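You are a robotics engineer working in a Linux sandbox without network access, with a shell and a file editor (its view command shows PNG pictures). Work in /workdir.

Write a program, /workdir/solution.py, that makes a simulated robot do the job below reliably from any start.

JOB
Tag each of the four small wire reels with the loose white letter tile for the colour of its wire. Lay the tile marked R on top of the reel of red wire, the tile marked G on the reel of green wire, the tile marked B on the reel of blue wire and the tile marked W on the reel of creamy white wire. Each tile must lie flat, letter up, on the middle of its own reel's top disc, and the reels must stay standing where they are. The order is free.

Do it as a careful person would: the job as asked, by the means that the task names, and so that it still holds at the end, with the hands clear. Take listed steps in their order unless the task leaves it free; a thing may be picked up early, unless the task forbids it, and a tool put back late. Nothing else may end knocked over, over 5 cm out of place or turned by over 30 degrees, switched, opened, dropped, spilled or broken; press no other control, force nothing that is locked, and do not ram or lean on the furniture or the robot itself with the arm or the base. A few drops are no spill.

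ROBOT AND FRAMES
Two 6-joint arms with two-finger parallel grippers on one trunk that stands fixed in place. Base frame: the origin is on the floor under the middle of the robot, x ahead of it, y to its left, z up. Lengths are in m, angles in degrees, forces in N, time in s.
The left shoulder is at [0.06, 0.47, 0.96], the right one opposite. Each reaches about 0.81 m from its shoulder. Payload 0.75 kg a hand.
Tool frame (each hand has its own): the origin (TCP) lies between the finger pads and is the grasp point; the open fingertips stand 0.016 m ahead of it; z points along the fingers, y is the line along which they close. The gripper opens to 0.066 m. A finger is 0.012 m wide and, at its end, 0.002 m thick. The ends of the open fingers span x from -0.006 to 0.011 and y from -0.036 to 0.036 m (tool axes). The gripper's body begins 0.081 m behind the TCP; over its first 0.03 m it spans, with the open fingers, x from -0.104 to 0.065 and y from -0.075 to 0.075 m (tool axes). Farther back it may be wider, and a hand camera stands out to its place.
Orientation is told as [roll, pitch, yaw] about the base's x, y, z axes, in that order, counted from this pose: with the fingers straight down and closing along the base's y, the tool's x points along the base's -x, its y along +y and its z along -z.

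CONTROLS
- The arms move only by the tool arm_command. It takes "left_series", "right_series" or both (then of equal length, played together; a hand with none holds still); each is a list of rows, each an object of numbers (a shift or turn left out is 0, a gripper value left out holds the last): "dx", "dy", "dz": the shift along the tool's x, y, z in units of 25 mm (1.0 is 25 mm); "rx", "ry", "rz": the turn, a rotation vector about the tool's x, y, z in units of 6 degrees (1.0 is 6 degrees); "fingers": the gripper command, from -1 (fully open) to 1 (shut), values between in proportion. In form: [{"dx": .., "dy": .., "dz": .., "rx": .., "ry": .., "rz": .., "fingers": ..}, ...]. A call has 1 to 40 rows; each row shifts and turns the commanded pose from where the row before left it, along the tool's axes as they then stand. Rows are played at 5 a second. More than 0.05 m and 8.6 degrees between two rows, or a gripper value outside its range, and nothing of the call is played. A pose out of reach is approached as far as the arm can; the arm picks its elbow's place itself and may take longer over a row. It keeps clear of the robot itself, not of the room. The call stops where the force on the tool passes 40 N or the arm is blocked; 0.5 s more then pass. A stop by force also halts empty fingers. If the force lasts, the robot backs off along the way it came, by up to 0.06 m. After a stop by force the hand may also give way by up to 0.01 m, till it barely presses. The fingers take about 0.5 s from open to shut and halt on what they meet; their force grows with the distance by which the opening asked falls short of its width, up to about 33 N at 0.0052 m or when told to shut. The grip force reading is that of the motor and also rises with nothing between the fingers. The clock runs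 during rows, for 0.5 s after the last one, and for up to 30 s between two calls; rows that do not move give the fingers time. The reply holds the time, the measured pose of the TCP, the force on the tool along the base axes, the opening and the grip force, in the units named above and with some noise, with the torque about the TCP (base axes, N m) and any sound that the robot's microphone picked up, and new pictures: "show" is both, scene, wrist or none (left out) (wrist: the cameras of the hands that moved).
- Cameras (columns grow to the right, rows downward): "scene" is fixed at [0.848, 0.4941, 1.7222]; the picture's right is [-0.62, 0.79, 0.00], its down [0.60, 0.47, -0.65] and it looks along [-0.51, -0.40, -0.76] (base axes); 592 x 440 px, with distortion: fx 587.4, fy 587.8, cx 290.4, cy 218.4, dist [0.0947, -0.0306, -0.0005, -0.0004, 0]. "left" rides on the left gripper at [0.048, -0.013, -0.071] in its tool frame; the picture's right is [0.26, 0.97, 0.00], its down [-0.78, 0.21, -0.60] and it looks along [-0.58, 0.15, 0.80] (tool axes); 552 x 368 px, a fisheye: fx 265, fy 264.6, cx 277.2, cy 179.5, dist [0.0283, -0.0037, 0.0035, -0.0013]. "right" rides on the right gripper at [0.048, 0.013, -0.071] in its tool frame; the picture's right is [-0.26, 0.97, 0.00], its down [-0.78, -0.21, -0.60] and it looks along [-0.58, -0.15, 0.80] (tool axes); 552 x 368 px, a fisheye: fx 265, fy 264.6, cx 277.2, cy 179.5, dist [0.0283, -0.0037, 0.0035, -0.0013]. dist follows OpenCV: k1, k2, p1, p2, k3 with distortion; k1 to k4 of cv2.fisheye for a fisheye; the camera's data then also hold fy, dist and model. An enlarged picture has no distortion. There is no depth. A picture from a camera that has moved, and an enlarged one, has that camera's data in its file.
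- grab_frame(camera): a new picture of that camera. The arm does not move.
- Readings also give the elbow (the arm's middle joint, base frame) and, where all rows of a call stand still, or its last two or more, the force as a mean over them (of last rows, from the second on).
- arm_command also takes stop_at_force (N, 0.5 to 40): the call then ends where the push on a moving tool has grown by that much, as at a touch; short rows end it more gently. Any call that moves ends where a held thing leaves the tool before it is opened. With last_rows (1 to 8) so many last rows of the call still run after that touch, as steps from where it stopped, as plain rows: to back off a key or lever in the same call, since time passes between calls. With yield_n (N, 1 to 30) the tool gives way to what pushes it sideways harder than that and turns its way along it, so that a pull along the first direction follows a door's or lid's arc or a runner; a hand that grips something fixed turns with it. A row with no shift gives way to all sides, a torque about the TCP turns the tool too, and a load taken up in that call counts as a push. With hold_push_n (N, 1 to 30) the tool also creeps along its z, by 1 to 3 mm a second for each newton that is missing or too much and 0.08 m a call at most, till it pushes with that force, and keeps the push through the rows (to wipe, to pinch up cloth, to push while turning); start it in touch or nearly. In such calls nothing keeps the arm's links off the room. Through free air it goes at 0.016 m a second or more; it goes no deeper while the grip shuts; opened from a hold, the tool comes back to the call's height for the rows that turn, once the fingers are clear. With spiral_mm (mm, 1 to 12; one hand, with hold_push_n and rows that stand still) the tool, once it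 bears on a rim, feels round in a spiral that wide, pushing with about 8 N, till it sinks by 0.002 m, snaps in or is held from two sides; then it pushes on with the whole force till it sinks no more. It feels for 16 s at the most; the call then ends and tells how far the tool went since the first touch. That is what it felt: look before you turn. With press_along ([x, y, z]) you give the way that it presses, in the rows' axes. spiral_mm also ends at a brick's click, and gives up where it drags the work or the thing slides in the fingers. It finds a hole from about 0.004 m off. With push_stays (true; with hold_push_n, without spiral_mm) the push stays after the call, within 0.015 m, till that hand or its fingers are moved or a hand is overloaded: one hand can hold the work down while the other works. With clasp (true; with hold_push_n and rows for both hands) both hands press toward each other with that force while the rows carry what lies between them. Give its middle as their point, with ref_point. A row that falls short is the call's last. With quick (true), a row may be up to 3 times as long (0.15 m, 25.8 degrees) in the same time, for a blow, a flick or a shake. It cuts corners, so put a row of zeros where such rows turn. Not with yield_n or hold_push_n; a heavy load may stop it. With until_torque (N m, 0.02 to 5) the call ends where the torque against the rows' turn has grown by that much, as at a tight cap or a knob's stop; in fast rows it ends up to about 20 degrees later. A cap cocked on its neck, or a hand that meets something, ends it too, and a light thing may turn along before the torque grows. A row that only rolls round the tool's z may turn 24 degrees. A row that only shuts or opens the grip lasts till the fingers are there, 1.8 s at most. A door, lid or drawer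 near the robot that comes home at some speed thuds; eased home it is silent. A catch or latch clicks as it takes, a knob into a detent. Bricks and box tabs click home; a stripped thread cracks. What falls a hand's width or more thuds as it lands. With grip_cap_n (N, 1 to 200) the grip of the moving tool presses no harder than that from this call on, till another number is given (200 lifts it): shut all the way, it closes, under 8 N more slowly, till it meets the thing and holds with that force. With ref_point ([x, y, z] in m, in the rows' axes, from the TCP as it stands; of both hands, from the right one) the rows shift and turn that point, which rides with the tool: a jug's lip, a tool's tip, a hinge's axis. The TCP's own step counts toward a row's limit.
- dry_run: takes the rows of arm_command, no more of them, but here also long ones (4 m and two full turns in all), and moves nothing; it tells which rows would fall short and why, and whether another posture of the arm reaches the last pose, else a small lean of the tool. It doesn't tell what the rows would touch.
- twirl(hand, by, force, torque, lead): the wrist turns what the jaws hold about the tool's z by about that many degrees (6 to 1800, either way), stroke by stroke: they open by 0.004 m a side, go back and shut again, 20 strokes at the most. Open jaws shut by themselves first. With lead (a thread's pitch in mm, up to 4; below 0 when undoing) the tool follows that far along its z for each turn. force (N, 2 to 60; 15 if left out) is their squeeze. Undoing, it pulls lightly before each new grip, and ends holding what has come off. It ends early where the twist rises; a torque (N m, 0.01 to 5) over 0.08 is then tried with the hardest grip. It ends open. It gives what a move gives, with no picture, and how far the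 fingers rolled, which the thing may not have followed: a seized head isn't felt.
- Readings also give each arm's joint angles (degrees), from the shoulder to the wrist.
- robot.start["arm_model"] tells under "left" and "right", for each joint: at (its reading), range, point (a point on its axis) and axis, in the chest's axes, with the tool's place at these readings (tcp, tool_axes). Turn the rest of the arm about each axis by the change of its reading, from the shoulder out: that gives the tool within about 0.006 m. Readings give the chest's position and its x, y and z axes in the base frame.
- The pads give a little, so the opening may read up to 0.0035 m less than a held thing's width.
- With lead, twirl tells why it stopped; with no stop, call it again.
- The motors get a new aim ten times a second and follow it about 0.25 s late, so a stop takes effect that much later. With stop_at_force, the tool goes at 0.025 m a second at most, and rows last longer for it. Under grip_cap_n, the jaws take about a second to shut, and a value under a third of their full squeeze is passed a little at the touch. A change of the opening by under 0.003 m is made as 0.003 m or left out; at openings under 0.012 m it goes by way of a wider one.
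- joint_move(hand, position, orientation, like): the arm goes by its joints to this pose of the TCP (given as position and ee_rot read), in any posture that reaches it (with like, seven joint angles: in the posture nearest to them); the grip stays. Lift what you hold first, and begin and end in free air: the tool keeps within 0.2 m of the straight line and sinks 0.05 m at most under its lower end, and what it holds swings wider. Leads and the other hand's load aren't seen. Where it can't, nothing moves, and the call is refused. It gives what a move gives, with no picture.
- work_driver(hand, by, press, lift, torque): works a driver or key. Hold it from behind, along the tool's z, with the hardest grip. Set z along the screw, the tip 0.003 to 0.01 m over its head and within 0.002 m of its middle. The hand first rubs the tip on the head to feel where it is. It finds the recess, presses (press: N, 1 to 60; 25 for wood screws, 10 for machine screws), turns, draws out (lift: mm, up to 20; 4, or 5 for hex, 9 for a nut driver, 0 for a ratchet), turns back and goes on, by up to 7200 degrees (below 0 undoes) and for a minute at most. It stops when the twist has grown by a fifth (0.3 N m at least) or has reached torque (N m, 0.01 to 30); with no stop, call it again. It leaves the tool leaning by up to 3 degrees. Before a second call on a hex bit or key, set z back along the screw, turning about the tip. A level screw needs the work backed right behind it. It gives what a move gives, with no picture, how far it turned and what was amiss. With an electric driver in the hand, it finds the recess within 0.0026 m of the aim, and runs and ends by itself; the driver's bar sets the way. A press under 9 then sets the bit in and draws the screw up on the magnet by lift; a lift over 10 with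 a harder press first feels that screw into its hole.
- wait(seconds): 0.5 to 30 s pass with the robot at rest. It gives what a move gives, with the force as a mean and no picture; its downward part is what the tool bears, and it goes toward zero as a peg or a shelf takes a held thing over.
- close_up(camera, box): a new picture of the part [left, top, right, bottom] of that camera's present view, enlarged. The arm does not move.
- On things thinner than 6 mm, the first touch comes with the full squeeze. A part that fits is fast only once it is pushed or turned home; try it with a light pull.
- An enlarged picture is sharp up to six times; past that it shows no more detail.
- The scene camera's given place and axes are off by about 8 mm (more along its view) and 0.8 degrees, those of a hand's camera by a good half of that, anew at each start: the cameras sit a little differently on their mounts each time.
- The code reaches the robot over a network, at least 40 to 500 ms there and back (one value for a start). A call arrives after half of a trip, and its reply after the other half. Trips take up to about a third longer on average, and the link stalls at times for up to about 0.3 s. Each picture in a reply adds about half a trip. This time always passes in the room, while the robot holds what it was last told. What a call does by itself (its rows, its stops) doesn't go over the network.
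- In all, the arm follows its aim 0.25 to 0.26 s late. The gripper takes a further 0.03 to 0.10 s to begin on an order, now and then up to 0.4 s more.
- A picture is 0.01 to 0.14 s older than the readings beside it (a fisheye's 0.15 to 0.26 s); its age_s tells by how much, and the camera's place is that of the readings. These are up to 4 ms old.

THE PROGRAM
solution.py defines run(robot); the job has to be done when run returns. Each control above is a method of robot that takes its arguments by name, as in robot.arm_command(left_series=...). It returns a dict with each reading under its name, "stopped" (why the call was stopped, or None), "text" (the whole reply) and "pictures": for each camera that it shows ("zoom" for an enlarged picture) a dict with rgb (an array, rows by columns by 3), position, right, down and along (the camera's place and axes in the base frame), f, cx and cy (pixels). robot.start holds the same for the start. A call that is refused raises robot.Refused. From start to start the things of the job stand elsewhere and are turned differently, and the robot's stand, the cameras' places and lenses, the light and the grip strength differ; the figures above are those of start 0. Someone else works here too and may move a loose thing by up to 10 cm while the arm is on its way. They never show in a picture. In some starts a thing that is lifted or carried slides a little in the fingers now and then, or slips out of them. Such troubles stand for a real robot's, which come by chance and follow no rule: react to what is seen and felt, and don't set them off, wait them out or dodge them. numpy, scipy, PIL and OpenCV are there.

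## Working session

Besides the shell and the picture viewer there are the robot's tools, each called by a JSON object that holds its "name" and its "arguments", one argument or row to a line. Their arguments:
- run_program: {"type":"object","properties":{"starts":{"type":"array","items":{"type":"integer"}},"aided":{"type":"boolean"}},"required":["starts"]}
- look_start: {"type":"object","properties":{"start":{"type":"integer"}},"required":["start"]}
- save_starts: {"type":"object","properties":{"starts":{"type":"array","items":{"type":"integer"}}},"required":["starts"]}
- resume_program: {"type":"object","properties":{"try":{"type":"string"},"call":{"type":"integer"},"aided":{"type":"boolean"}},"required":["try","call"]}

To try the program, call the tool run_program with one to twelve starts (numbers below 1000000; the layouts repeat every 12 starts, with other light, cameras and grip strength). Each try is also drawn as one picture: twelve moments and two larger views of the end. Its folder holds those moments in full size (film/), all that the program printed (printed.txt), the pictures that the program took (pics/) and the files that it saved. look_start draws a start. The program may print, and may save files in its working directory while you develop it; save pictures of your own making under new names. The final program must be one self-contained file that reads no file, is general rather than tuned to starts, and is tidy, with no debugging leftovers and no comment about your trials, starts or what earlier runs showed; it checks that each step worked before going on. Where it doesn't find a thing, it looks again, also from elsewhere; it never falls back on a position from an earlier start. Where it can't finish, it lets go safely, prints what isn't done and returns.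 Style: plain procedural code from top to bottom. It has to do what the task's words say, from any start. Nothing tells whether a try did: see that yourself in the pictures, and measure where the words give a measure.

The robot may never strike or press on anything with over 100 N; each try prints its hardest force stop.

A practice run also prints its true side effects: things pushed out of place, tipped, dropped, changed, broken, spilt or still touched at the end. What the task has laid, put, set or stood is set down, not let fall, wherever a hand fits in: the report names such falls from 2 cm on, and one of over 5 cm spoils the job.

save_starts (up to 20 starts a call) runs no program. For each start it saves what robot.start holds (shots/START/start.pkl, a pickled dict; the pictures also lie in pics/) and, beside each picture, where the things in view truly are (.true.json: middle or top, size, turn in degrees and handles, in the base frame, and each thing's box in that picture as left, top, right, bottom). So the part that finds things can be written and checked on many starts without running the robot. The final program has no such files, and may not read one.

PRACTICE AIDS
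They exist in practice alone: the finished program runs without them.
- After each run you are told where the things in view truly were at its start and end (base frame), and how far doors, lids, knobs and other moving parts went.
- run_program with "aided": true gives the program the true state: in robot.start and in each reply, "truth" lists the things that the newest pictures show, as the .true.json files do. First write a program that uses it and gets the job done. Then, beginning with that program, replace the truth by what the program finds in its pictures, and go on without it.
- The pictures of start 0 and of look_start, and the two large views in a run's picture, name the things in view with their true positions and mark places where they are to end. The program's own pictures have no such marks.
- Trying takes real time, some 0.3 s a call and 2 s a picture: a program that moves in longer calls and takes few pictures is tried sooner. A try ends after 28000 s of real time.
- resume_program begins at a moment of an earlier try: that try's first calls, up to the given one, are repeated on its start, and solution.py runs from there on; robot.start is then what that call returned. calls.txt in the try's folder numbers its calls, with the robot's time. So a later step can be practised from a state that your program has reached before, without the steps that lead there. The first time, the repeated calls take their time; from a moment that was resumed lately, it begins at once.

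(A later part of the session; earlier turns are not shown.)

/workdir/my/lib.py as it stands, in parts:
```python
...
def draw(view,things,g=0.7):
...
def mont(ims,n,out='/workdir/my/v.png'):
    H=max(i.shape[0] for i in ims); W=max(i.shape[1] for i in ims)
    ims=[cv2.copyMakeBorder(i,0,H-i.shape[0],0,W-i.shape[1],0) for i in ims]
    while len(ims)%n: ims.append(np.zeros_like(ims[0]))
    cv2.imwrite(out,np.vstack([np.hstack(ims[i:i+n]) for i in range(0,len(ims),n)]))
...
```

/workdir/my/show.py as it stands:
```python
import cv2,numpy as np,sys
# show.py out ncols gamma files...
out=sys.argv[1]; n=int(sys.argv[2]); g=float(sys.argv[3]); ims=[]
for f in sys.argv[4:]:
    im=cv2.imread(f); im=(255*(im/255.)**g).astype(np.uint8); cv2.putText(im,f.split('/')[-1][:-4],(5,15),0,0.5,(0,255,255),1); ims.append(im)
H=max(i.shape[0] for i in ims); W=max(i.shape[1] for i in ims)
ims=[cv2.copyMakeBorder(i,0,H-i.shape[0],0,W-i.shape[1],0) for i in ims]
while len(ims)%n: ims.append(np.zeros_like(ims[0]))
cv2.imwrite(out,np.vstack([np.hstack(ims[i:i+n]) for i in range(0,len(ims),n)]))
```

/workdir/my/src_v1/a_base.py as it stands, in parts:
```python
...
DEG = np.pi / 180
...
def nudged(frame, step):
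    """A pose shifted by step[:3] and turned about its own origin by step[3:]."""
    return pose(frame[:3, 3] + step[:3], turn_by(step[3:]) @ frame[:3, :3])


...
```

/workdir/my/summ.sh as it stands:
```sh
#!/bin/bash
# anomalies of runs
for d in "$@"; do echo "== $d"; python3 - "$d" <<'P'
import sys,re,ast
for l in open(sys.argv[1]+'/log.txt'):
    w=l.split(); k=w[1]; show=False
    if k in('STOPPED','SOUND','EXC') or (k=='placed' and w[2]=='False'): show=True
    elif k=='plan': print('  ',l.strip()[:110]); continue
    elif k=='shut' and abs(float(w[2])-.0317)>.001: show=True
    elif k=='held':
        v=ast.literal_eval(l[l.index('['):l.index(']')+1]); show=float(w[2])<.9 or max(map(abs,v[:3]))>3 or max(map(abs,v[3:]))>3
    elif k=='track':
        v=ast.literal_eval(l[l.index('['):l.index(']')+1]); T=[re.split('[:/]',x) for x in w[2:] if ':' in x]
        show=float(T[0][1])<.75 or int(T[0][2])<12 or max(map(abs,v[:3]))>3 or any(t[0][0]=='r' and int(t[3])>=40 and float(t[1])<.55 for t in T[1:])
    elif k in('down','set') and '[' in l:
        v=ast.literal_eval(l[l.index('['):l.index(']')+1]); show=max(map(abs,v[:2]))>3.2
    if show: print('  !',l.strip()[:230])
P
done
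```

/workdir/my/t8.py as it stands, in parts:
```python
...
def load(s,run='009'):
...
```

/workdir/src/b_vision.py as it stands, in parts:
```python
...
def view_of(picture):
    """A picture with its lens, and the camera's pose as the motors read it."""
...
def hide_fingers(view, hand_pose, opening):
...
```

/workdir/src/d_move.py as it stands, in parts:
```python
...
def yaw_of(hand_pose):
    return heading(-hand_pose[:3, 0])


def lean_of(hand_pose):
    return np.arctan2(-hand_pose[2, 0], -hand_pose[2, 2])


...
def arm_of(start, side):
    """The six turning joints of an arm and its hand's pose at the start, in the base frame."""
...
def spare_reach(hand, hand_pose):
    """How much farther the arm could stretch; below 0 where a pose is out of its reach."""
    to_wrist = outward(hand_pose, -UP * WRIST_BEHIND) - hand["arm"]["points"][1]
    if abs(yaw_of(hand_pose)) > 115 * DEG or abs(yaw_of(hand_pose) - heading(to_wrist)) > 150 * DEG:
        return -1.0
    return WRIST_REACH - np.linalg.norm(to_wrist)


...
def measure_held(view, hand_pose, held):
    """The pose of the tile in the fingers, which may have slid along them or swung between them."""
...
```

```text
truly, parts that move: piano great d key turns from 0 (shut) to 3 (open) degrees: -0 at the start, -0 to -0 on the way, -0 at the end; piano great e key turns from 0 (shut) to 3 (open) degrees: -0 at the start, -0 to -0 on the way, -0 at the end; piano great c key turns from 0 (shut) to 3 (open) degrees: -0 at the start, -0 to -0 on the way, -0 at the end; piano great f key turns from 0 (shut) to 3 (open) degrees: -0 at the start, -0 to -0 on the way, -0 at the end; piano contra b key turns from 0 (shut) to 3 (open) degrees: -0 at the start, -0 to -0 on the way, -0 at the end; piano great g key turns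 from 0 (shut) to 3 (open) degrees: -0 at the start, -0 to -0 on the way, -0 at the end; piano contra a key turns from 0 (shut) to 3 (open) degrees: -0 at the start, -0 to -0 on the way, -0 at the end; piano great d sharp key turns from 0 (shut) to 3 (open) degrees: -0 at the start, -0 to -0 on the way, -0 at the end
All four reels are tagged.

start 103: the program ran to its end; ended at 355 s after 190 calls; force stops 0; side effects: none; picture: runs/013_start103/film.png
truly, at the start (base frame, m): letter tile middle [0.317, -0.128, 0.721], turned -88.0 degrees; wire reel middle [0.342, -0.229, 0.741], turned -86.0 degrees; letter tile middle [0.325, 0.011, 0.721], turned -90.0 degrees; wire reel middle [0.326, -0.04, 0.741], turned 24.0 degrees; letter tile middle [0.325, 0.065, 0.721], turned -90.0 degrees; wire reel middle [0.36, 0.12, 0.741], turned -90.0 degrees; letter tile middle [0.393, 0.212, 0.721], turned -80.0 degrees; wire reel middle [0.358, 0.304, 0.741], turned -94.0 degrees; piano middle e key middle [0.497, -0.128, 0.819], turned to -0.0 degrees (shut 0.0, open 3.0); piano middle f key middle [0.496, -0.147, 0.819], turned to -0.0 degrees (shut 0.0, open 3.0); piano middle d key middle [0.499, -0.103, 0.819], turned to -0.0 degrees (shut 0.0, open 3.0); piano contra b key middle [0.496, 0.271, 0.819], turned to -0.0 degrees (shut 0.0, open 3.0); piano great c key middle [0.497, 0.253, 0.819], turned to -0.0 degrees (shut 0.0, open 3.0); piano middle g key middle [0.497, -0.172, 0.819], turned to -0.0 degrees (shut 0.0, open 3.0); piano contra a key middle [0.497, 0.297, 0.819], turned to -0.0 degrees (shut 0.0, open 3.0); piano great d key middle [0.499, 0.227, 0.819], turned to -0.0 degrees (shut 0.0, open 3.0)
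truly, at the end (base frame, m): letter tile middle [0.341, -0.232, 0.764], turned -86.0 degrees; wire reel middle [0.343, -0.231, 0.741], turned -86.0 degrees; letter tile middle [0.326, -0.046, 0.764], turned -89.0 degrees; wire reel middle [0.325, -0.046, 0.741], turned 26.0 degrees; letter tile middle [0.364, 0.12, 0.764], turned -90.0 degrees; wire reel middle [0.36, 0.12, 0.741], turned -90.0 degrees; letter tile middle [0.359, 0.304, 0.764], turned -96.0 degrees; wire reel middle [0.358, 0.304, 0.741], turned -94.0 degrees; letter tile middle [0.381, -0.37, 0.897], turned -90.0 degrees; letter tile middle [0.381, -0.337, 0.897], turned -90.0 degrees; letter tile middle [0.381, -0.404, 0.897], turned -90.0 degrees; letter tile middle [0.381, -0.303, 0.897], turned -90.0 degrees; letter tile middle [0.381, -0.437, 0.897], turned -90.0 degrees; letter tile middle [0.381, -0.37, 0.828], turned -90.0 degrees; letter tile middle [0.381, -0.337, 0.828], turned -90.0 degrees; letter tile middle [0.381, -0.404, 0.828], turned -90.0 degrees
truly, parts that move: piano middle e key turns from 0 (shut) to 3 (open) degrees: -0 at the start, -0 to -0 on the way, -0 at the end; piano middle f key turns from 0 (shut) to 3 (open) degrees: -0 at the start, -0 to -0 on the way, -0 at the end; piano middle d key turns from 0 (shut) to 3 (open) degrees: -0 at the start, -0 to -0 on the way, -0 at the end; piano contra b key turns from 0 (shut) to 3 (open) degrees: -0 at the start, -0 to -0 on the way, -0 at the end; piano great c key turns from 0 (shut) to 3 (open) degrees: -0 at the start, -0 to -0 on the way, -0 at the end; piano middle g key turns from 0 (shut) to 3 (open) degrees: -0 at the start, -0 to -0 on the way, -0 at the end; piano contra a key turns from 0 (shut) to 3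 (open) degrees: -0 at the start, -0 to -0 on the way, -0 at the end; piano great d key turns from 0 (shut) to 3 (open) degrees: -0 at the start, -0 to -0 on the way, -0 at the end
All four reels are tagged.

start 104: the program ran to its end; ended at 527 s after 244 calls; force stops 0; side effects: none; picture: runs/013_start104/film.png
truly, at the start (base frame, m): letter tile middle [0.401, -0.14, 0.721], turned 167.0 degrees; wire reel middle [0.38, -0.224, 0.741], turned -89.0 degrees; letter tile middle [0.375, 0.01, 0.721], turned -89.0 degrees; wire reel middle [0.389, -0.04, 0.741], turned -10.0 degrees; letter tile middle [0.375, 0.065, 0.721], turned -90.0 degrees; wire reel middle [0.41, 0.12, 0.741], turned -90.0 degrees; letter tile middle [0.372, 0.187, 0.721], turned 116.0 degrees; wire reel middle [0.38, 0.305, 0.741], turned 128.0 degrees; piano middle e key middle [0.547, -0.128, 0.819], turned to -0.0 degrees (shut 0.0, open 3.0); piano middle d key middle [0.549, -0.103, 0.819], turned to -0.0 degrees (shut 0.0, open 3.0); piano middle f key middle [0.546, -0.147, 0.819], turned to -0.0 degrees (shut 0.0, open 3.0); piano middle c key middle [0.547, -0.077, 0.819], turned to -0.0 degrees (shut 0.0, open 3.0); piano small b key middle [0.546, -0.058, 0.819], turned to -0.0 degrees (shut 0.0, open 3.0); piano middle g key middle [0.547, -0.172, 0.819], turned to -0.0 degrees (shut 0.0, open 3.0); letter tile middle [0.431, -0.303, 0.897], turned -90.0 degrees; piano small a key middle [0.547, -0.033, 0.819], turned to -0.0 degrees (shut 0.0, open 3.0)
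truly, at the end (base frame, m): letter tile middle [0.382, -0.23, 0.764], turned 107.0 degrees; wire reel middle [0.381, -0.231, 0.741], turned -88.0 degrees; letter tile middle [0.39, -0.047, 0.764], turned -105.0 degrees; wire reel middle [0.388, -0.046, 0.741], turned -11.0 degrees; letter tile middle [0.414, 0.121, 0.764], turned -91.0 degrees; wire reel middle [0.41, 0.12, 0.741], turned -90.0 degrees; letter tile middle [0.384, 0.306, 0.764], turned 100.0 degrees; wire reel middle [0.38, 0.305, 0.741], turned 128.0 degrees; letter tile middle [0.431, -0.37, 0.897], turned -90.0 degrees; letter tile middle [0.431, -0.337, 0.897], turned -90.0 degrees; letter tile middle [0.431, -0.404, 0.897], turned -90.0 degrees; letter tile middle [0.431, -0.303, 0.897], turned -90.0 degrees; letter tile middle [0.431, -0.437, 0.897], turned -90.0 degrees; letter tile middle [0.431, -0.37, 0.828], turned -90.0 degrees; letter tile middle [0.431, -0.337, 0.828], turned -90.0 degrees; letter tile middle [0.431, -0.404, 0.828], turned -90.0 degrees
truly, parts that move: piano middle e key turns from 0 (shut) to 3 (open) degrees: -0 at the start, -0 to -0 on the way, -0 at the end; piano middle d key turns from 0 (shut) to 3 (open) degrees: -0 at the start, -0 to -0 on the way, -0 at the end; piano middle f key turns from 0 (shut) to 3 (open) degrees: -0 at the start, -0 to -0 on the way, -0 at the end; piano middle c key turns from 0 (shut) to 3 (open) degrees: -0 at the start, -0 to -0 on the way, -0 at the end; piano small b key turns from 0 (shut) to 3 (open) degrees: -0 at the start, -0 to -0 on the way, -0 at the end; piano middle g key turns from 0 (shut) to 3 (open) degrees: -0 at the start, -0 to -0 on the way, -0 at the end; piano small a key turns from 0 (shut) to 3 (open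) degrees: -0 at the start, -0 to -0 on the way, -0 at the end; piano great b key turns from 0 (shut) to 3 (open) degrees: -0 at the start, -0 to -0 on the way, -0 at the end
All four reels are tagged.

start 105: the program ran to its end; ended at 420 s after 216 calls; force stops 1, the hardest at 40 N; side effects: none; picture: runs/013_start105/film.png
truly, at the start (base frame, m): letter tile middle [0.443, -0.077, 0.721], turned 73.0 degrees; wire reel middle [0.429, -0.178, 0.741], turned -175.0 degrees; letter tile middle [0.425, 0.06, 0.721], turned -90.0 degrees; wire reel middle [0.474, -0.002, 0.741], turned 56.0 degrees; letter tile middle [0.446, 0.097, 0.721], turned -90.0 degrees; wire reel middle [0.46, 0.17, 0.742], turned -90.0 degrees; letter tile middle [0.438, 0.233, 0.721], turned 56.0 degrees; wire reel middle [0.466, 0.329, 0.741], turned 120.0 degrees; letter tile middle [0.481, -0.253, 0.897], turned -90.0 degrees; piano great e key middle [0.597, 0.251, 0.819], turned to -0.0 degrees (shut 0.0, open 3.0); piano great d key middle [0.599, 0.277, 0.819], turned to -0.0 degrees (shut 0.0, open 3.0); piano great f key middle [0.596, 0.232, 0.819], turned to -0.0 degrees (shut 0.0, open 3.0); piano great c key middle [0.597, 0.303, 0.819], turned to -0.0 degrees (shut 0.0, open 3.0); piano contra b key middle [0.596, 0.321, 0.819], turned to -0.0 degrees (shut 0.0, open 3.0); piano great g key middle [0.597, 0.207, 0.819], turned to -0.0 degrees (shut 0.0, open 3.0); piano contra a key middle [0.597, 0.347, 0.819], turned to -0.0 degrees (shut 0.0, open 3.0)
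truly, at the end (base frame, m): letter tile middle [0.431, -0.179, 0.764], turned 76.0 degrees; wire reel middle [0.429, -0.178, 0.741], turned -175.0 degrees; letter tile middle [0.473, -0.006, 0.764], turned -119.0 degrees; wire reel middle [0.472, -0.004, 0.741], turned 57.0 degrees; letter tile middle [0.46, 0.171, 0.764], turned -89.0 degrees; wire reel middle [0.46, 0.169, 0.741], turned -91.0 degrees; letter tile middle [0.469, 0.329, 0.764], turned 86.0 degrees; wire reel middle [0.466, 0.329, 0.741], turned 120.0 degrees; letter tile middle [0.481, -0.354, 0.897], turned -90.0 degrees; letter tile middle [0.481, -0.387, 0.897], turned -90.0 degrees; letter tile middle [0.481, -0.32, 0.897], turned -90.0 degrees; letter tile middle [0.481, -0.287, 0.897], turned -90.0 degrees; letter tile middle [0.481, -0.354, 0.828], turned -90.0 degrees; light box power switch middle [0.499, -0.493, 0.943], turned to 7.0 degrees (shut -7.0, open 7.0); letter tile middle [0.481, -0.32, 0.828], turned -90.0 degrees; letter tile middle [0.481, -0.287, 0.828], turned -90.0 degrees
truly, parts that move: piano great e key turns from 0 (shut) to 3 (open) degrees: -0 at the start, -0 to -0 on the way, -0 at the end; piano great d key turns from 0 (shut) to 3 (open) degrees: -0 at the start, -0 to -0 on the way, -0 at the end; piano great f key turns from 0 (shut) to 3 (open) degrees: -0 at the start, -0 to -0 on the way, -0 at the end; piano great c key turns from 0 (shut) to 3 (open) degrees: -0 at the start, -0 to -0 on the way, -0 at the end; piano contra b key turns from 0 (shut) to 3 (open) degrees: -0 at the start, -0 to -0 on the way, -0 at the end; piano great g key turns from 0 (shut) to 3 (open) degrees: -0 at the start, -0 to -0 on the way, -0 at the end; piano contra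 a key turns from 0 (shut) to 3 (open) degrees: -0 at the start, -0 to -0 on the way, -0 at the end; piano middle f key turns from 0 (shut) to 3 (open) degrees: -0 at the start, -0 to -0 on the way, -0 at the end
All four reels are tagged.

start 106: the program ran to its end; ended at 545 s after 241 calls; force stops 0; side effects: none; picture: runs/013_start106/film.png
truly, at the start (base frame, m): letter tile middle [0.368, -0.126, 0.721], turned 90.0 degrees; wire reel middle [0.429, -0.221, 0.741], turned 6.0 degrees; letter tile middle [0.375, 0.01, 0.721], turned -90.0 degrees; wire reel middle [0.391, -0.062, 0.741], turned -58.0 degrees; letter tile middle [0.375, 0.065, 0.721], turned -90.0 degrees; wire reel middle [0.41, 0.12, 0.741], turned -90.0 degrees; letter tile middle [0.437, 0.223, 0.721], turned 68.0 degrees; wire reel middle [0.375, 0.314, 0.741], turned -63.0 degrees; piano contra b key middle [0.546, 0.272, 0.819], turned to -0.0 degrees (shut 0.0, open 3.0); piano great c key middle [0.547, 0.253, 0.819], turned to -0.0 degrees (shut 0.0, open 3.0); piano contra a key middle [0.547, 0.297, 0.819], turned to -0.0 degrees (shut 0.0, open 3.0); piano contra g key middle [0.547, 0.322, 0.819], turned to -0.0 degrees (shut 0.0, open 3.0); piano great d key middle [0.549, 0.227, 0.819], turned to -0.0 degrees (shut 0.0, open 3.0); piano great e key middle [0.547, 0.201, 0.819], turned to -0.0 degrees (shut 0.0, open 3.0); piano contra f key middle [0.546, 0.347, 0.819], turned to -0.0 degrees (shut 0.0, open 3.0); piano contra a sharp key middle [0.583, 0.282, 0.827], turned to -0.0 degrees (shut 0.0, open 3.0)
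truly, at the end (base frame, m): letter tile middle [0.43, -0.224, 0.764], turned 43.0 degrees; wire reel middle [0.429, -0.221, 0.741], turned 6.0 degrees; letter tile middle [0.389, -0.067, 0.764], turned -86.0 degrees; wire reel middle [0.389, -0.068, 0.741], turned -54.0 degrees; letter tile middle [0.411, 0.114, 0.764], turned -89.0 degrees; wire reel middle [0.411, 0.114, 0.741], turned -90.0 degrees; letter tile middle [0.377, 0.319, 0.764], turned 79.0 degrees; wire reel middle [0.376, 0.32, 0.741], turned -64.0 degrees; letter tile middle [0.432, -0.37, 0.897], turned -90.0 degrees; letter tile middle [0.432, -0.336, 0.897], turned -90.0 degrees; letter tile middle [0.432, -0.403, 0.897], turned -90.0 degrees; letter tile middle [0.432, -0.303, 0.897], turned -90.0 degrees; letter tile middle [0.432, -0.437, 0.897], turned -90.0 degrees; letter tile middle [0.432, -0.37, 0.828], turned -90.0 degrees; letter tile middle [0.432, -0.336, 0.828], turned -90.0 degrees; letter tile middle [0.432, -0.403, 0.828], turned -90.0 degrees
truly, parts that move: piano contra b key turns from 0 (shut) to 3 (open) degrees: -0 at the start, -0 to -0 on the way, -0 at the end; piano great c key turns from 0 (shut) to 3 (open) degrees: -0 at the start, -0 to -0 on the way, -0 at the end; piano contra a key turns from 0 (shut) to 3 (open) degrees: -0 at the start, -0 to -0 on the way, -0 at the end; piano contra g key turns from 0 (shut) to 3 (open) degrees: -0 at the start, -0 to -0 on the way, -0 at the end; piano great d key turns from 0 (shut) to 3 (open) degrees: -0 at the start, -0 to -0 on the way, -0 at the end; piano great e key turns from 0 (shut) to 3 (open) degrees: -0 at the start, -0 to -0 on the way, -0 at the end; piano contra f key turns from 0 (shut) to 3 (open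) degrees: -0 at the start, -0 to -0 on the way, -0 at the end; piano contra a sharp key turns from 0 (shut) to 3 (open) degrees: -0 at the start, -0 to -0 on the way, -0 at the end
All four reels are tagged.

start 107: the program ran to its end; ended at 541 s after 273 calls; force stops 0; side effects: none; picture: runs/013_start107/film.png
truly, at the start (base frame, m): letter tile middle [0.418, -0.119, 0.721], turned -102.0 degrees; wire reel middle [0.368, -0.246, 0.741], turned -100.0 degrees; letter tile middle [0.375, 0.01, 0.721], turned -90.0 degrees; wire reel middle [0.427, -0.045, 0.741], turned 80.0 degrees; letter tile middle [0.375, 0.065, 0.721], turned -90.0 degrees; wire reel middle [0.41, 0.12, 0.741], turned -90.0 degrees; letter tile middle [0.392, 0.218, 0.721], turned -168.0 degrees; wire reel middle [0.389, 0.317, 0.741], turned 2.0 degrees; letter tile middle [0.432, -0.303, 0.897], turned -90.0 degrees; piano middle f key middle [0.546, -0.147, 0.819], turned to -0.0 degrees (shut 0.0, open 3.0); piano middle e key middle [0.547, -0.128, 0.819], turned to -0.0 degrees (shut 0.0, open 3.0); piano middle g key middle [0.547, -0.172, 0.819], turned to -0.0 degrees (shut 0.0, open 3.0); piano middle d key middle [0.549, -0.102, 0.819], turned to -0.0 degrees (shut 0.0, open 3.0); letter tile middle [0.432, -0.303, 0.828], turned -90.0 degrees; piano middle a key middle [0.547, -0.198, 0.819], turned to -0.0 degrees (shut 0.0, open 3.0); letter tile middle [0.432, -0.336, 0.897], turned -90.0 degrees
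truly, at the end (base frame, m): letter tile middle [0.371, -0.245, 0.764], turned -58.0 degrees; wire reel middle [0.369, -0.247, 0.741], turned -100.0 degrees; letter tile middle [0.427, -0.046, 0.764], turned -89.0 degrees; wire reel middle [0.427, -0.046, 0.741], turned 80.0 degrees; letter tile middle [0.412, 0.12, 0.764], turned -90.0 degrees; wire reel middle [0.41, 0.12, 0.741], turned -90.0 degrees; letter tile middle [0.388, 0.317, 0.764], turned -137.0 degrees; wire reel middle [0.389, 0.317, 0.741], turned 2.0 degrees; letter tile middle [0.432, -0.37, 0.897], turned -90.0 degrees; letter tile middle [0.432, -0.336, 0.897], turned -90.0 degrees; letter tile middle [0.432, -0.403, 0.897], turned -90.0 degrees; letter tile middle [0.432, -0.303, 0.897], turned -90.0 degrees; letter tile middle [0.432, -0.437, 0.897], turned -90.0 degrees; letter tile middle [0.432, -0.37, 0.828], turned -90.0 degrees; letter tile middle [0.432, -0.336, 0.828], turned -90.0 degrees; letter tile middle [0.432, -0.403, 0.828], turned -90.0 degrees
truly, parts that move: piano middle f key turns from 0 (shut) to 3 (open) degrees: -0 at the start, -0 to -0 on the way, -0 at the end; piano middle e key turns from 0 (shut) to 3 (open) degrees: -0 at the start, -0 to -0 on the way, -0 at the end; piano middle g key turns from 0 (shut) to 3 (open) degrees: -0 at the start, -0 to -0 on the way, -0 at the end; piano middle d key turns from 0 (shut) to 3 (open) degrees: -0 at the start, -0 to -0 on the way, -0 at the end; piano middle a key turns from 0 (shut) to 3 (open) degrees: -0 at the start, -0 to -0 on the way, -0 at the end; piano great b key turns from 0 (shut) to 3 (open) degrees: -0 at the start, -0 to -0 on the way, -0 at the end; piano small a key turns from 0 (shut) to 3 (open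) degrees: -0 at the start, -0 to -0 on the way, -0 at the end; piano small b key turns from 0 (shut) to 3 (open) degrees: -0 at the start, -0 to -0 on the way, -0 at the end
All four reels are tagged.
```

```bash
cd /workdir; cp solution.py my/sol_013.py; my/summ.sh runs/013_* | grep -v "^   #" | cut -c1-190
```

```text
== runs/013_start100
  ! #39 held 0.8857 -30 -0.02 [1.1, -0.4, 1.0, 0.5, 0.4, -0.4] 0.7032
  ! #44 track rW:1.00/10/44 [-0.6, -1.7, -0.6, -0.0, -0.1, -0.1]
  ! #46 track rW:0.97/8/40 [-0.0, -0.0, 0.3, 0.2, 0.0, -0.0]
  ! #87 track tR:1.00/35/96 rG:1.00/7/24 rR:0.53/2/40 [0.1, -0.2, 0.3, 0.1, 0.1, 0.0]
  ! #232 STOPPED stopped in row 2 (left hand): the held thing left the tool; the commanded pose is now the measured one | clock: 450.5 left_position: [0.3208, 0.0366, 0.7906] left_ee_rot: [-
  ! #232 placed False 0.0156
== runs/013_start101
== runs/013_start102
  ! #37 STOPPED stopped in row 2 (left hand): the held thing left the tool; the commanded pose is now the measured one | clock: 95.0 left_position: [0.3193, 0.1166, 0.777] left_ee_rot: [-0.2
  ! #37 placed False 0.0022
== runs/013_start103
  ! #72 held 0.9833 30 0 [-1.9, -0.4, -9.5, -5.7, 33.0, 0.1] 33.79
  ! #79 held 1 0 0 [-1.8, -0.1, -0.9, 0.6, 5.1, -0.3] 21.96
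  ! #119 down 0.04 [0.5, -3.4, 40.6, 0.5, -0.3, -0.3] [3.6, 5.4, 5.8]
== runs/013_start104
  ! #189 held 0.7424 -30 -0.02 [0.4, 2.0, 0.9, -0.9, -0.5, -0.4] 1.027
  ! #194 track rR:1.00/37/78 [-3.9, 4.4, 0.6, 1.1, -0.2, 0.5]
== runs/013_start105
  ! #131 track tR:0.00/0/96 tG:0.93/18/40 rG:0.92/30/74 rR:0.98/25/61 [-0.1, 0.2, 1.3, -0.0, 0.3, -0.1]
  ! #131 placed False 0.0441
  ! #181 held 1 15 0 [-1.9, 0.4, -10.8, 6.8, 24.4, 0.2] 25.04
  ! #203 STOPPED stopped in row 3 (right hand): the force on the tool passed its limit at 40 N (the readings are from after the stop); the commanded pose is now the measured one | clock: 364
== runs/013_start106
  ! #71 held 1 0 0 [-0.5, -0.0, -1.0, -0.3, 3.9, -0.2] 3.845
  ! #150 placed False 0.0432
  ! #210 track rR:0.94/31/72 [0.6, 5.4, -0.3, -0.1, 0.0, 0.6]
== runs/013_start107
  ! #136 held 0.8472 -30 -0.02 [-0.1, 0.0, 0.7, 0.5, -0.2, 0.1] 1.107
  ! #199 held 0.7015 -30 -0.02 [-0.9, 0.6, 3.8, 7.7, -2.7, 2.9] 8.333
  ! #199 track rR:0.99/32/70 [-0.2, -3.6, -0.7, 0.3, 0.1, -0.4]
  ! #200 held 0.7671 -30 -0.02 [0.8, -0.7, -3.8, -8.1, 3.0, -2.9] 0.0918
  ! #202 held 0.7273 -30 -0.02 [-1.2, 0.7, 5.3, 11.0, -3.6, 3.9] 11.57
  ! #203 held 0.8219 -30 -0.02 [1.2, -0.7, -5.2, -10.9, 3.6, -3.9] 0.3993
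  ! #205 held 0.7273 -30 -0.02 [-1.0, 0.7, 4.5, 9.5, -3.3, 3.5] 10.22
  ! #206 held 0.7692 -30 -0.02 [-0.7, -0.0, 1.9, 3.6, -0.3, 1.4] 13.78
  ! #208 held 0.9863 15 0 [0.8, -2.5, -5.9, -12.2, 5.5, -5.0] 13.8
  ! #208 placed False 0.0312
  ! #252 held 0 -30 -0.02 [0.0, 0.0, 0.0, 0.0, 0.0, 0.0] 0.06792
  ! #254 held 0 -30 -0.02 [0.0, 0.0, 0.0, 0.0, 0.0, 0.0] 0.2626
== runs/013_start96
== runs/013_start97
  ! #69 down -0.0025 [3.5, -1.9, -0.6, -0.4, -0.7, 0.0] [-0.3, 1.2, 8.1]
  ! #82 track rW:0.94/30/69 [0.3, -4.7, 1.4, 0.4, -0.6, -0.5]
  ! #158 down 0.022 [3.5, -3.5, 24.9, -0.7, -0.1, 0.1] [4.4, -4.3, 4.6]
  ! #171 held 0.8767 -30 -0.02 [0.3, -1.6, 1.1, 0.4, 0.0, 0.0] 0.5356
  ! #176 track rB:0.94/27/63 [-2.7, -4.5, -0.6, -0.3, -0.3, -0.4]
== runs/013_start98
  ! #60 down 0.022 [0.4, -3.3, 18.9, -0.8, 0.1, -0.4] [-6.4, -11.1, 5.3]
== runs/013_start99
  ! #158 track rW:1.00/7/32 [0.8, 0.9, 1.4, 0.0, -0.4, 0.0]
  ! #160 track rW:1.00/8/34 [-0.1, 0.0, -0.1, -0.0, -0.1, 0.0]
  ! #181 shut 0.0403
  ! #182 shut 0.0389
  ! #183 shut 0.0389
  ! #184 placed False 0.0389
  ! #197 down 0.04 [-0.8, -3.3, 38.1, -0.6, 0.4, 0.0] [-10.4, -16.5, 4.2]
  ! #233 held 0.7632 -30 -0.02 [0.2, 0.1, 1.3, 0.6, 0.8, -0.8] 0.7414
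```

```bash
cd /workdir; awk '{n=substr($1,2)+0} n>=168 && n<=212' runs/013_start105/log.txt | cut -c1-330; sed -n 200,206p runs/013_start105/calls.txt; ls runs/013_start105/pics | grep png | tail -12 | tr '\n' ' '
```

```text
#169 track tR:1.00/35/96 tG:1.00/0/15 rG:0.97/6/33 rR:0.96/28/71 [0.6, -0.2, -0.1, -0.0, -0.1, 0.1]
#169 down 0.022 [2.2, 3.1, 25.2, 0.7, -0.6, -0.2] [3.5, 3.3, 5.1]
#171 track tR:0.99/34/96 tG:0.00/0/0 rG:0.93/5/27 rR:0.95/24/58 [-0.0, -0.1, 0.1, -0.0, -0.0, 0.1]
#171 down 0.011 [0.3, -0.3, 10.4, 0.0, 0.1, 0.1] [2.3, 4.0, 4.8]
#173 track tR:1.00/35/96 tG:0.00/0/0 rG:1.00/4/20 rR:0.98/19/46 [0.2, -0.2, -0.3, -0.2, -0.1, -0.1]
#173 down 0.004 [0.1, -1.3, 3.0, -0.3, -0.1, 0.1] [-0.7, -0.5, 4.4]
#175 track tR:0.99/34/96 tG:0.00/0/0 rG:1.00/3/18 rR:0.98/17/41 [-0.2, 0.1, 0.1, -0.1, -0.1, -0.0]
#175 down -0.0025 [0.5, -0.6, -0.2, -0.2, -0.1, 0.1] [-6.5, -7.2, 8.0]
#176 shut 0.0316
#176 shut 0.0316
#176 shut 0.0316
#181 held 1 15 0 [-1.9, 0.4, -10.8, 6.8, 24.4, 0.2] 25.04
#181 look right rR:0.94/51 [0.9, 3.8, -1.3, -0.5, 0.0, 1.8] [0.0, 300.0, -400.0, 5.7, -5.7, -103.1]
#188 held 0.9855 0 0 [-0.9, 0.3, 0.4, -0.4, 0.6, -0.4] 13.08
#188 track rR:0.99/27/78 [-0.7, -1.6, -1.1, -0.0, -0.0, -0.3]
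#190 held 1 0 0 [0.3, -0.2, -0.3, 0.0, 0.0, 0.0] 13.17
#190 track rR:0.96/36/82 [0.0, -0.1, -0.0, -0.0, -0.0, -0.0]
#190 set [-1.5, -0.9, 4.4, -0.1, -0.0, -0.1] [-0.0128, -0.0002, 0.0171]
#191 set down [0.0, 0.5, 1.4, -0.1, -0.0, 0.1] [-10.6, -11.4, 6.0]
#191 placed True 0.0316
#196 look right rR:0.85/41 rG:0.66/22 tG^:1.00/34 tR^:1.00/35 [1.4, 4.4, -4.5, -1.0, 0.4, 1.2] [-100.0, 900.0, -600.0, 11.5, -5.7, -91.7]
#196 MAP tW(0.469,0.331,176^) tG(0.476,-0.004,-29^) tB(0.462,0.174,2^) tR(0.435,-0.175,166^) rW(0.466,0.331) rB(0.463,0.172) rG(0.476,-0.002) rR(0.434,-0.176) edge 0.384 box -0.224
#199 look left rW:0.85/41 rB:0.97/33 tW^:1.00/35 tB^:1.00/18 [-1.1, 2.1, -1.4, 1.7, -0.8, 3.9] [0.0, -500.0, 900.0, -97.4, -40.1, 257.8]
#202 look right rB:0.91/37 rR:0.87/45 tG^:1.00/35 tR^:1.00/36 tB^:1.00/18 [1.7, 3.5, -3.1, 0.1, 0.3, 2.0] [-200.0, 600.0, -700.0, 22.9, 0.0, -120.3]
#203 STOPPED stopped in row 3 (right hand): the force on the tool passed its limit at 40 N (the readings are from after the stop); the commanded pose is now the measured one | clock: 364.0 left_position: [0.2611, 0.3987, 0.9815] left_ee_rot: [-2.1, 0.0, -4.1] left_force: [0.5, -0.6, 0.1] left_torque: [0.07, -0.12, 0.01] left_gri
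#204 look right rR:0.91/42 rB:0.95/33 tG^:1.00/35 tR^:1.00/27 [1.5, 3.8, -2.5, 0.0, 0.4, 2.0] [-100.0, 600.0, -800.0, 22.9, 11.5, -120.3]
#207 look left rB:0.97/33 rR:0.87/40 tG^:1.00/36 tR^:1.00/29 [1.6, 0.5, -2.8, 1.4, -1.5, 4.7] [200.0, -500.0, 1100.0, -91.7, -45.8, 257.8]
#210 look right rB:0.88/47 rR:0.87/43 tG^:1.00/35 tR^:1.00/35 tB^:1.00/36 [1.5, 3.5, -2.5, 0.4, 0.2, 2.0] [-200.0, 400.0, -400.0, 28.6, -17.2, -126.1]
200 352.1 s arm_command
201 359.1 s arm_command
202 359.9 s arm_command
203 364.0 s arm_command
204 364.8 s arm_command
205 372.7 s arm_command
206 378.6 s arm_command
205_right.png 207_right.png 214_right.png 221_right.png 224_right.png 230_right.png 234_left.png 237_right.png 239_right.png 243_left.png 247_right.png 250_left.png 
```

View /workdir/runs/013_start105/film.png

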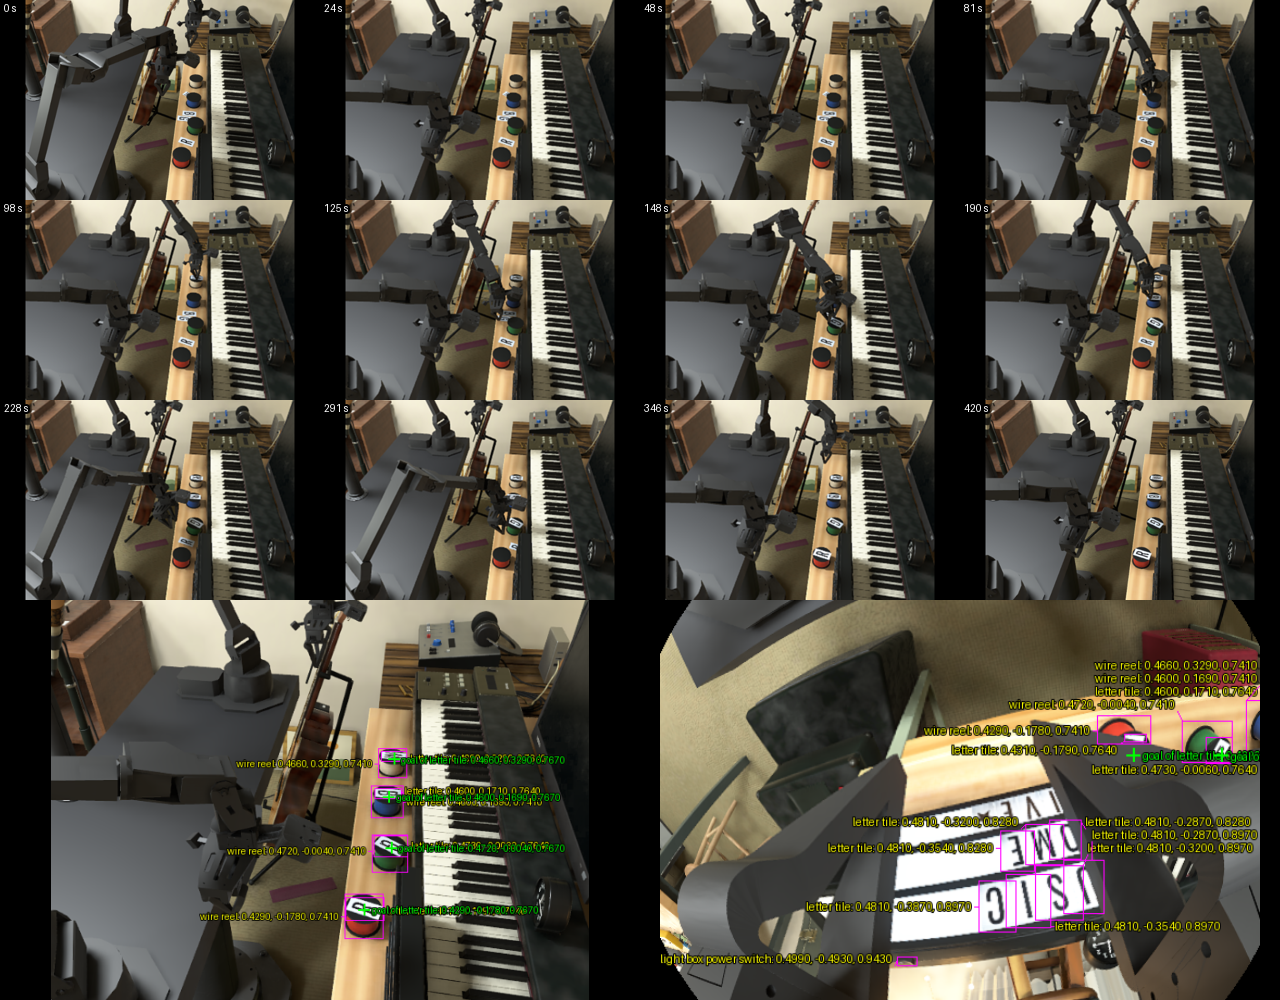

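```bash
cd /workdir; cat > my/t14.py <<'E'
import sys; sys.path.insert(0,'/workdir/my')
from lib import *
d=sys.argv[1]; lo,hi=map(int,sys.argv[2:4])
start=pickle.load(open(f'/workdir/shots/0/start.pkl','rb'))
for f in sorted(glob.glob(d+'/state*.pkl')):
    n=int(f[-7:-4])
    if lo<=n<=hi:
        s=pickle.load(open(f,'rb')); H=nudged(s['read'],s['drift']); hand={'arm':arm_of(start,s['side'])}
        print(n,s['side'],H[:3,3].round(4),'yaw %.0f lean %.0f'%(yaw_of(H)/DEG,lean_of(H)/DEG),'spare %.3f'%spare_reach(hand,s['read']),'open',s['opening'])
E
python3 my/t14.py runs/013_start105 190 215; python3 my/show.py my/v.png 2 0.7 runs/013_start105/pics/{237,239}_right.png
```

```text
190 right [ 0.4135 -0.1716  0.7828] yaw -14 lean 31 spare 0.193 open 0.0316
196 right [ 0.3684 -0.1589  0.8475] yaw -14 lean 31 spare 0.200 open 0.0503
199 left [0.4049 0.3294 0.8603] yaw -0 lean -0 spare 0.203 open 0.0659
202 right [ 0.4182 -0.0027  0.8553] yaw -0 lean -0 spare -0.001 open 0.0659
204 right [ 0.4117 -0.0098  0.8472] yaw 0 lean -1 spare 0.009 open 0.0659
207 left [0.4251 0.0237 0.8757] yaw 0 lean -1 spare 0.002 open 0.0659
210 right [ 0.4166 -0.0491  0.8878] yaw -0 lean 0 spare 0.031 open 0.0659
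213 left [0.3659 0.0239 0.889 ] yaw 0 lean 0 spare 0.036 open 0.0659
```

View /workdir/my/v.png

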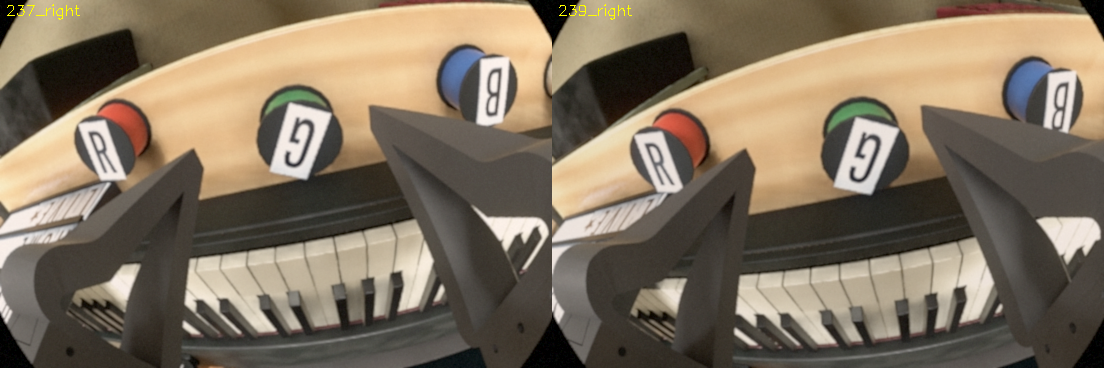

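```bash
cd /workdir; cat >> my/lib.py <<'E'
def replay(d):
    """call number -> (state, view with believed pose, masks)"""
    S=sorted(glob.glob(d+'/state*.pkl')); P=[p for p in sorted(glob.glob(d+'/pics/*.png')) if not p.split('/')[-1].startswith('000')]
    S=S[2:]; P=P[len(P)-len(S):]
    return {int(s[-7:-4]):(s,p) for s,p in zip(S,P)}
def load(entry,mask=True):
    s=pickle.load(open(entry[0],'rb')); pic=json.load(open(entry[1][:-4]+'.json')); pic['rgb']=cv2.imread(entry[1])[:,:,::-1]
    assert s['side'] in entry[1]
    v=view_of(pic); H=nudged(s['read'],s['drift']); v['pose']=H@s['mount']
    if mask: hide_fingers(v,H,s['opening'])
    return s,v,H
def note(*a): pass
E
cat > my/pics.py <<'E'
import sys; sys.path.insert(0,'/workdir/my')
from lib import *
ims=[]
for a in sys.argv[2:]:
    if a.startswith('runs'): R=replay(a); d=a; continue
    s,v,H=load(R[int(a)],False); T=[]
    if s['held'] is not None:
        hide_fingers(v,H,s['opening']); T=[dict(kind='tile',pose=H@measure_held(v,H,s['held']))]; v['hidden']*=0
    im=draw(v,T,0.65); cv2.putText(im,d.split('start')[-1]+' #'+a,(5,15),0,0.5,(0,255,255),1); ims.append(im)
mont(ims,int(sys.argv[1]))
E
python3 my/pics.py 3 runs/013_start107 199 200 208 252 runs/013_start99 180 runs/013_start106 150; grep -n "#1[45][0-9] " runs/013_start106/log.txt | cut -c1-170 | head -16
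```

```text
104:#144 look left rW:0.93/46 tW^:1.00/35 [-1.2, -4.8, -1.7, 0.8, -1.8, -2.7] [1100.0, -0.0, 500.0, -103.1, -91.7, -17.2]
105:#144 MAP tR(0.373,-0.123,-179) tB(0.416,0.122,1^) tG(0.394,-0.064,4^) tW(0.378,0.317,169^) rW(0.378,0.318) rB(0.413,0.122) rG(0.394,-0.064) rR(0.435,-0.219) edge 0.33
106:#147 look right rG:0.99/35 tR:1.00/22 [3.3, -8.0, -4.9, 3.6, 1.6, -5.4] [-1900.0, -0.0, -100.0, 149.0, -63.0, 143.2]
107:#147 plan R right 8.715 (8.708 0.5353 30 0.044 None)
108:#150 track tR:1.00/35/96 tG:0.86/6/22 rG:0.91/30/81 rR:0.90/8/29 [-0.1, 0.5, 0.4, -0.4, 0.0, -0.1]
109:#150 down 0.04 [2.5, 2.5, 47.1, 0.2, -0.2, -0.3] [-2.8, -5.6, 5.9]
110:#150 placed False 0.0432
111:#155 look right rG:0.97/39 rB:0.85/20 tR:1.00/35 [2.0, -9.5, -5.9, 3.9, 2.0, -5.0] [-2100.0, -500.0, 600.0, 149.0, -97.4, 149.0]
112:#155 MAP tR(0.373,-0.123,-179) tB(0.416,0.122,1^) tG(0.394,-0.064,4^) tW(0.378,0.317,169^) rW(0.378,0.318) rB(0.417,0.128) rG(0.394,-0.065) rR(0.435,-0.219) edge 0.33
113:#158 look left rW:0.92/53 rB:0.85/37 tB^:1.00/35 tW^:1.00/36 [-0.5, -5.5, -0.9, 0.7, -1.9, -2.3] [900.0, -0.0, 200.0, -97.4, -63.0, -28.6]
114:#158 plan B left 0.02809 (0.02818 1.14 6 0.044 None)
```

View /workdir/my/v.png

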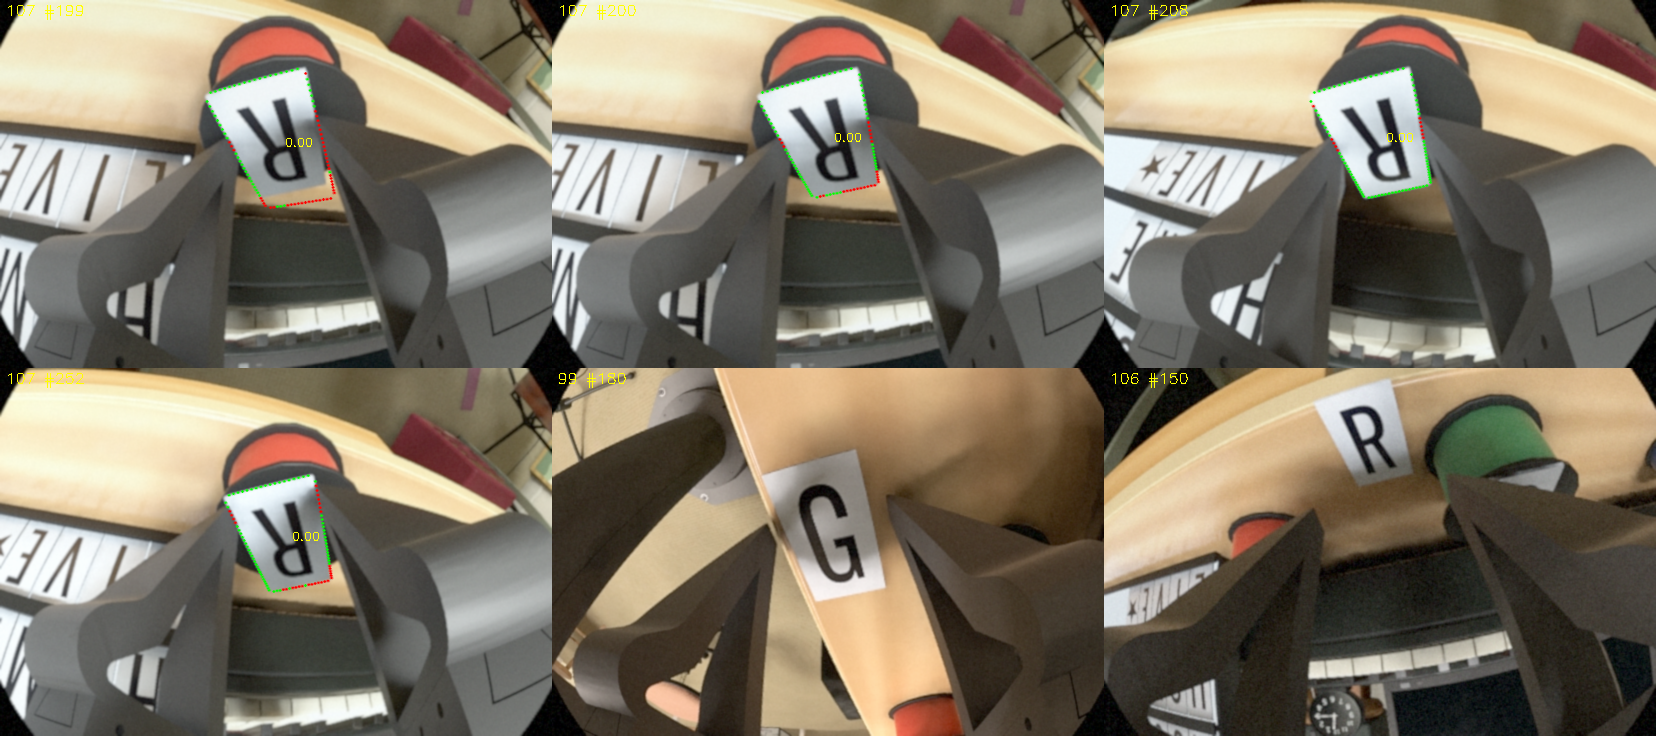

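```bash
cd /workdir; f(){ grep -E " (plan|set|MAP|placed|slid|shut) " runs/013_start$1/log.txt | awk -v a=$2 -v b=$3 '{n=substr($1,2)+0} n>=a && n<=b' | uniq | sed -E 's/ t[RGBW]\??\([^)]*\)//g; s/ edge.*//' | cut -c1-150; }; f 106 20 145; echo; f 103 110 160; echo; f 104 90 240
```

```text
#20 MAP rW(0.378,0.317) rB(0.414,0.123) rG(0.396,-0.060) rR(0.435,-0.219)
#22 plan B left 2.327 (2.361 0.05931 18 0.044 None)
#34 shut 0.0314
#46 set [-0.0, -0.2, 7.1, -0.3, -0.0, -0.4] [-0.0121, 0.0001, 0.0043]
#47 set down [0.2, 0.1, 1.5, -0.0, 0.1, 0.0] [-10.1, 13.0, 4.8]
#47 placed True 0.0314
#52 MAP rW(0.377,0.317) rB(0.413,0.122) rG(0.395,-0.057) rR(0.435,-0.219)
#55 plan G right 4.355 (3.611 0.03636 18 0.044 None)
#67 shut 0.031
#78 set [0.8, -1.3, 3.3, -0.1, 0.4, 0.1] [-0.0177, 0.0, 0.0084]
#79 set down [1.8, 2.7, 3.5, 0.4, -0.7, 0.2] [0.2, -0.9, 5.4]
#80 set down [-1.5, -0.4, -0.1, -0.1, 0.2, 0.3] [2.1, 4.0, 3.5]
#80 placed True 0.0314
#85 MAP rW(0.377,0.317) rB(0.413,0.122) rG(0.394,-0.064) rR(0.435,-0.219)
#88 plan W left 6.796 (6.785 -0 16 0 [-33.3, -13.8, 0.0, 0.0, 0.0, 0.0])
#103 slid [0.9, 0.9, -0.2, -0.1, -0.2, 0.1] [13.3, -7.9, -4.8]
#111 MAP rW(0.378,0.317) rB(0.413,0.122) rG(0.394,-0.064) rR(0.435,-0.219)
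#113 plan W left 1.337 (1.338 -24.45 12 0.044 None)
#125 shut 0.0314
#138 set [-0.4, 0.5, 6.4, -0.1, -0.1, 0.0] [-0.0047, -0.0, 0.0012]
#139 set down [-0.0, 0.5, -0.1, 0.1, 0.3, 0.2] [-9.7, 6.1, 7.4]
#139 placed True 0.0314
#144 MAP rW(0.378,0.318) rB(0.413,0.122) rG(0.394,-0.064) rR(0.435,-0.219)

#113 MAP rW(0.364,0.305) rB(0.364,0.120) rG(0.329,-0.041) rR(0.343,-0.230)
#116 plan G right 2.999 (2.967 -1.254 12 0.04 None)
#128 shut 0.0312
#140 set [-0.4, -0.9, 4.2, 0.3, 0.0, -0.4] [-0.0063, 0.0001, 0.0018]
#141 set down [-0.1, -0.8, 0.1, -0.0, 0.1, 0.1] [-8.5, -16.8, 3.2]
#141 placed True 0.0312
#146 MAP rW(0.364,0.305) rB(0.364,0.119) rG(0.328,-0.046) rR(0.343,-0.229)
#148 plan R right 7.923 (8.053 1.499 6 0.04 None)
#160 shut 0.0314

#104 slid [0.2, -1.3, -0.1, -0.3, -0.1, -0.1] [10.7, -16.6, -5.3]
#112 MAP rW(0.385,0.302) rB(0.415,0.117) rG(0.393,-0.043) rR(0.386,-0.228)
#114 plan G left 2.639 (2.57 0.6693 18 0.044 None)
#126 shut 0.0315
#138 set [0.1, -0.0, 4.4, 0.1, -0.1, 0.1] [-0.0115, -0.0004, 0.004]
#139 set down [-0.4, 0.2, 1.4, 0.3, 0.0, 0.0] [-1.3, 5.4, 4.2]
#139 placed True 0.0315
#144 MAP rW(0.385,0.302) rB(0.415,0.117) rG(0.392,-0.044) rR(0.383,-0.227)
#147 plan R right 9.258 (9.262 -0 16 0 [-33.3, 13.8, 0.0, 0.0, 0.0, 0.0])
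#162 slid [1.8, -0.8, 0.3, -0.1, -0.4, 0.2] [9.6, 10.4, -4.5]
#170 MAP rW(0.385,0.302) rB(0.415,0.117) rG(0.392,-0.044) rR(0.383,-0.226)
#172 plan R right 3.712 (3.89 78.48 18 0.044 None)
#184 shut 0.0315
#196 set [-0.5, 0.9, 3.0, 0.1, 0.1, -0.0] [-0.0042, 0.0003, 0.0023]
#197 set down [-0.1, -0.1, 0.8, -0.0, 0.2, 0.0] [-5.9, -4.3, 5.9]
#197 placed True 0.0315
#202 MAP rW(0.385,0.302) rB(0.415,0.117) rG(0.386,-0.037) rR(0.382,-0.227)
#204 plan G right 0.09717 (0.1019 -15.4 6 0.044 None)
#216 shut 0.0315
#223 set [-0.1, 0.0, 5.1, 0.0, -0.0, -0.1] [0.001, 0.0003, -0.0007]
#224 set down [0.8, -0.9, 0.8, -0.3, 0.2, -0.1] [-10.2, -14.7, 4.5]
#224 placed True 0.0315
#229 MAP rW(0.385,0.302) rB(0.415,0.117) rG(0.392,-0.047) rR(0.384,-0.232)
#231 plan R right 1.716 None
#233 MAP rW(0.385,0.302) rB(0.415,0.117) rG(0.392,-0.047) rR(0.384,-0.232)
```

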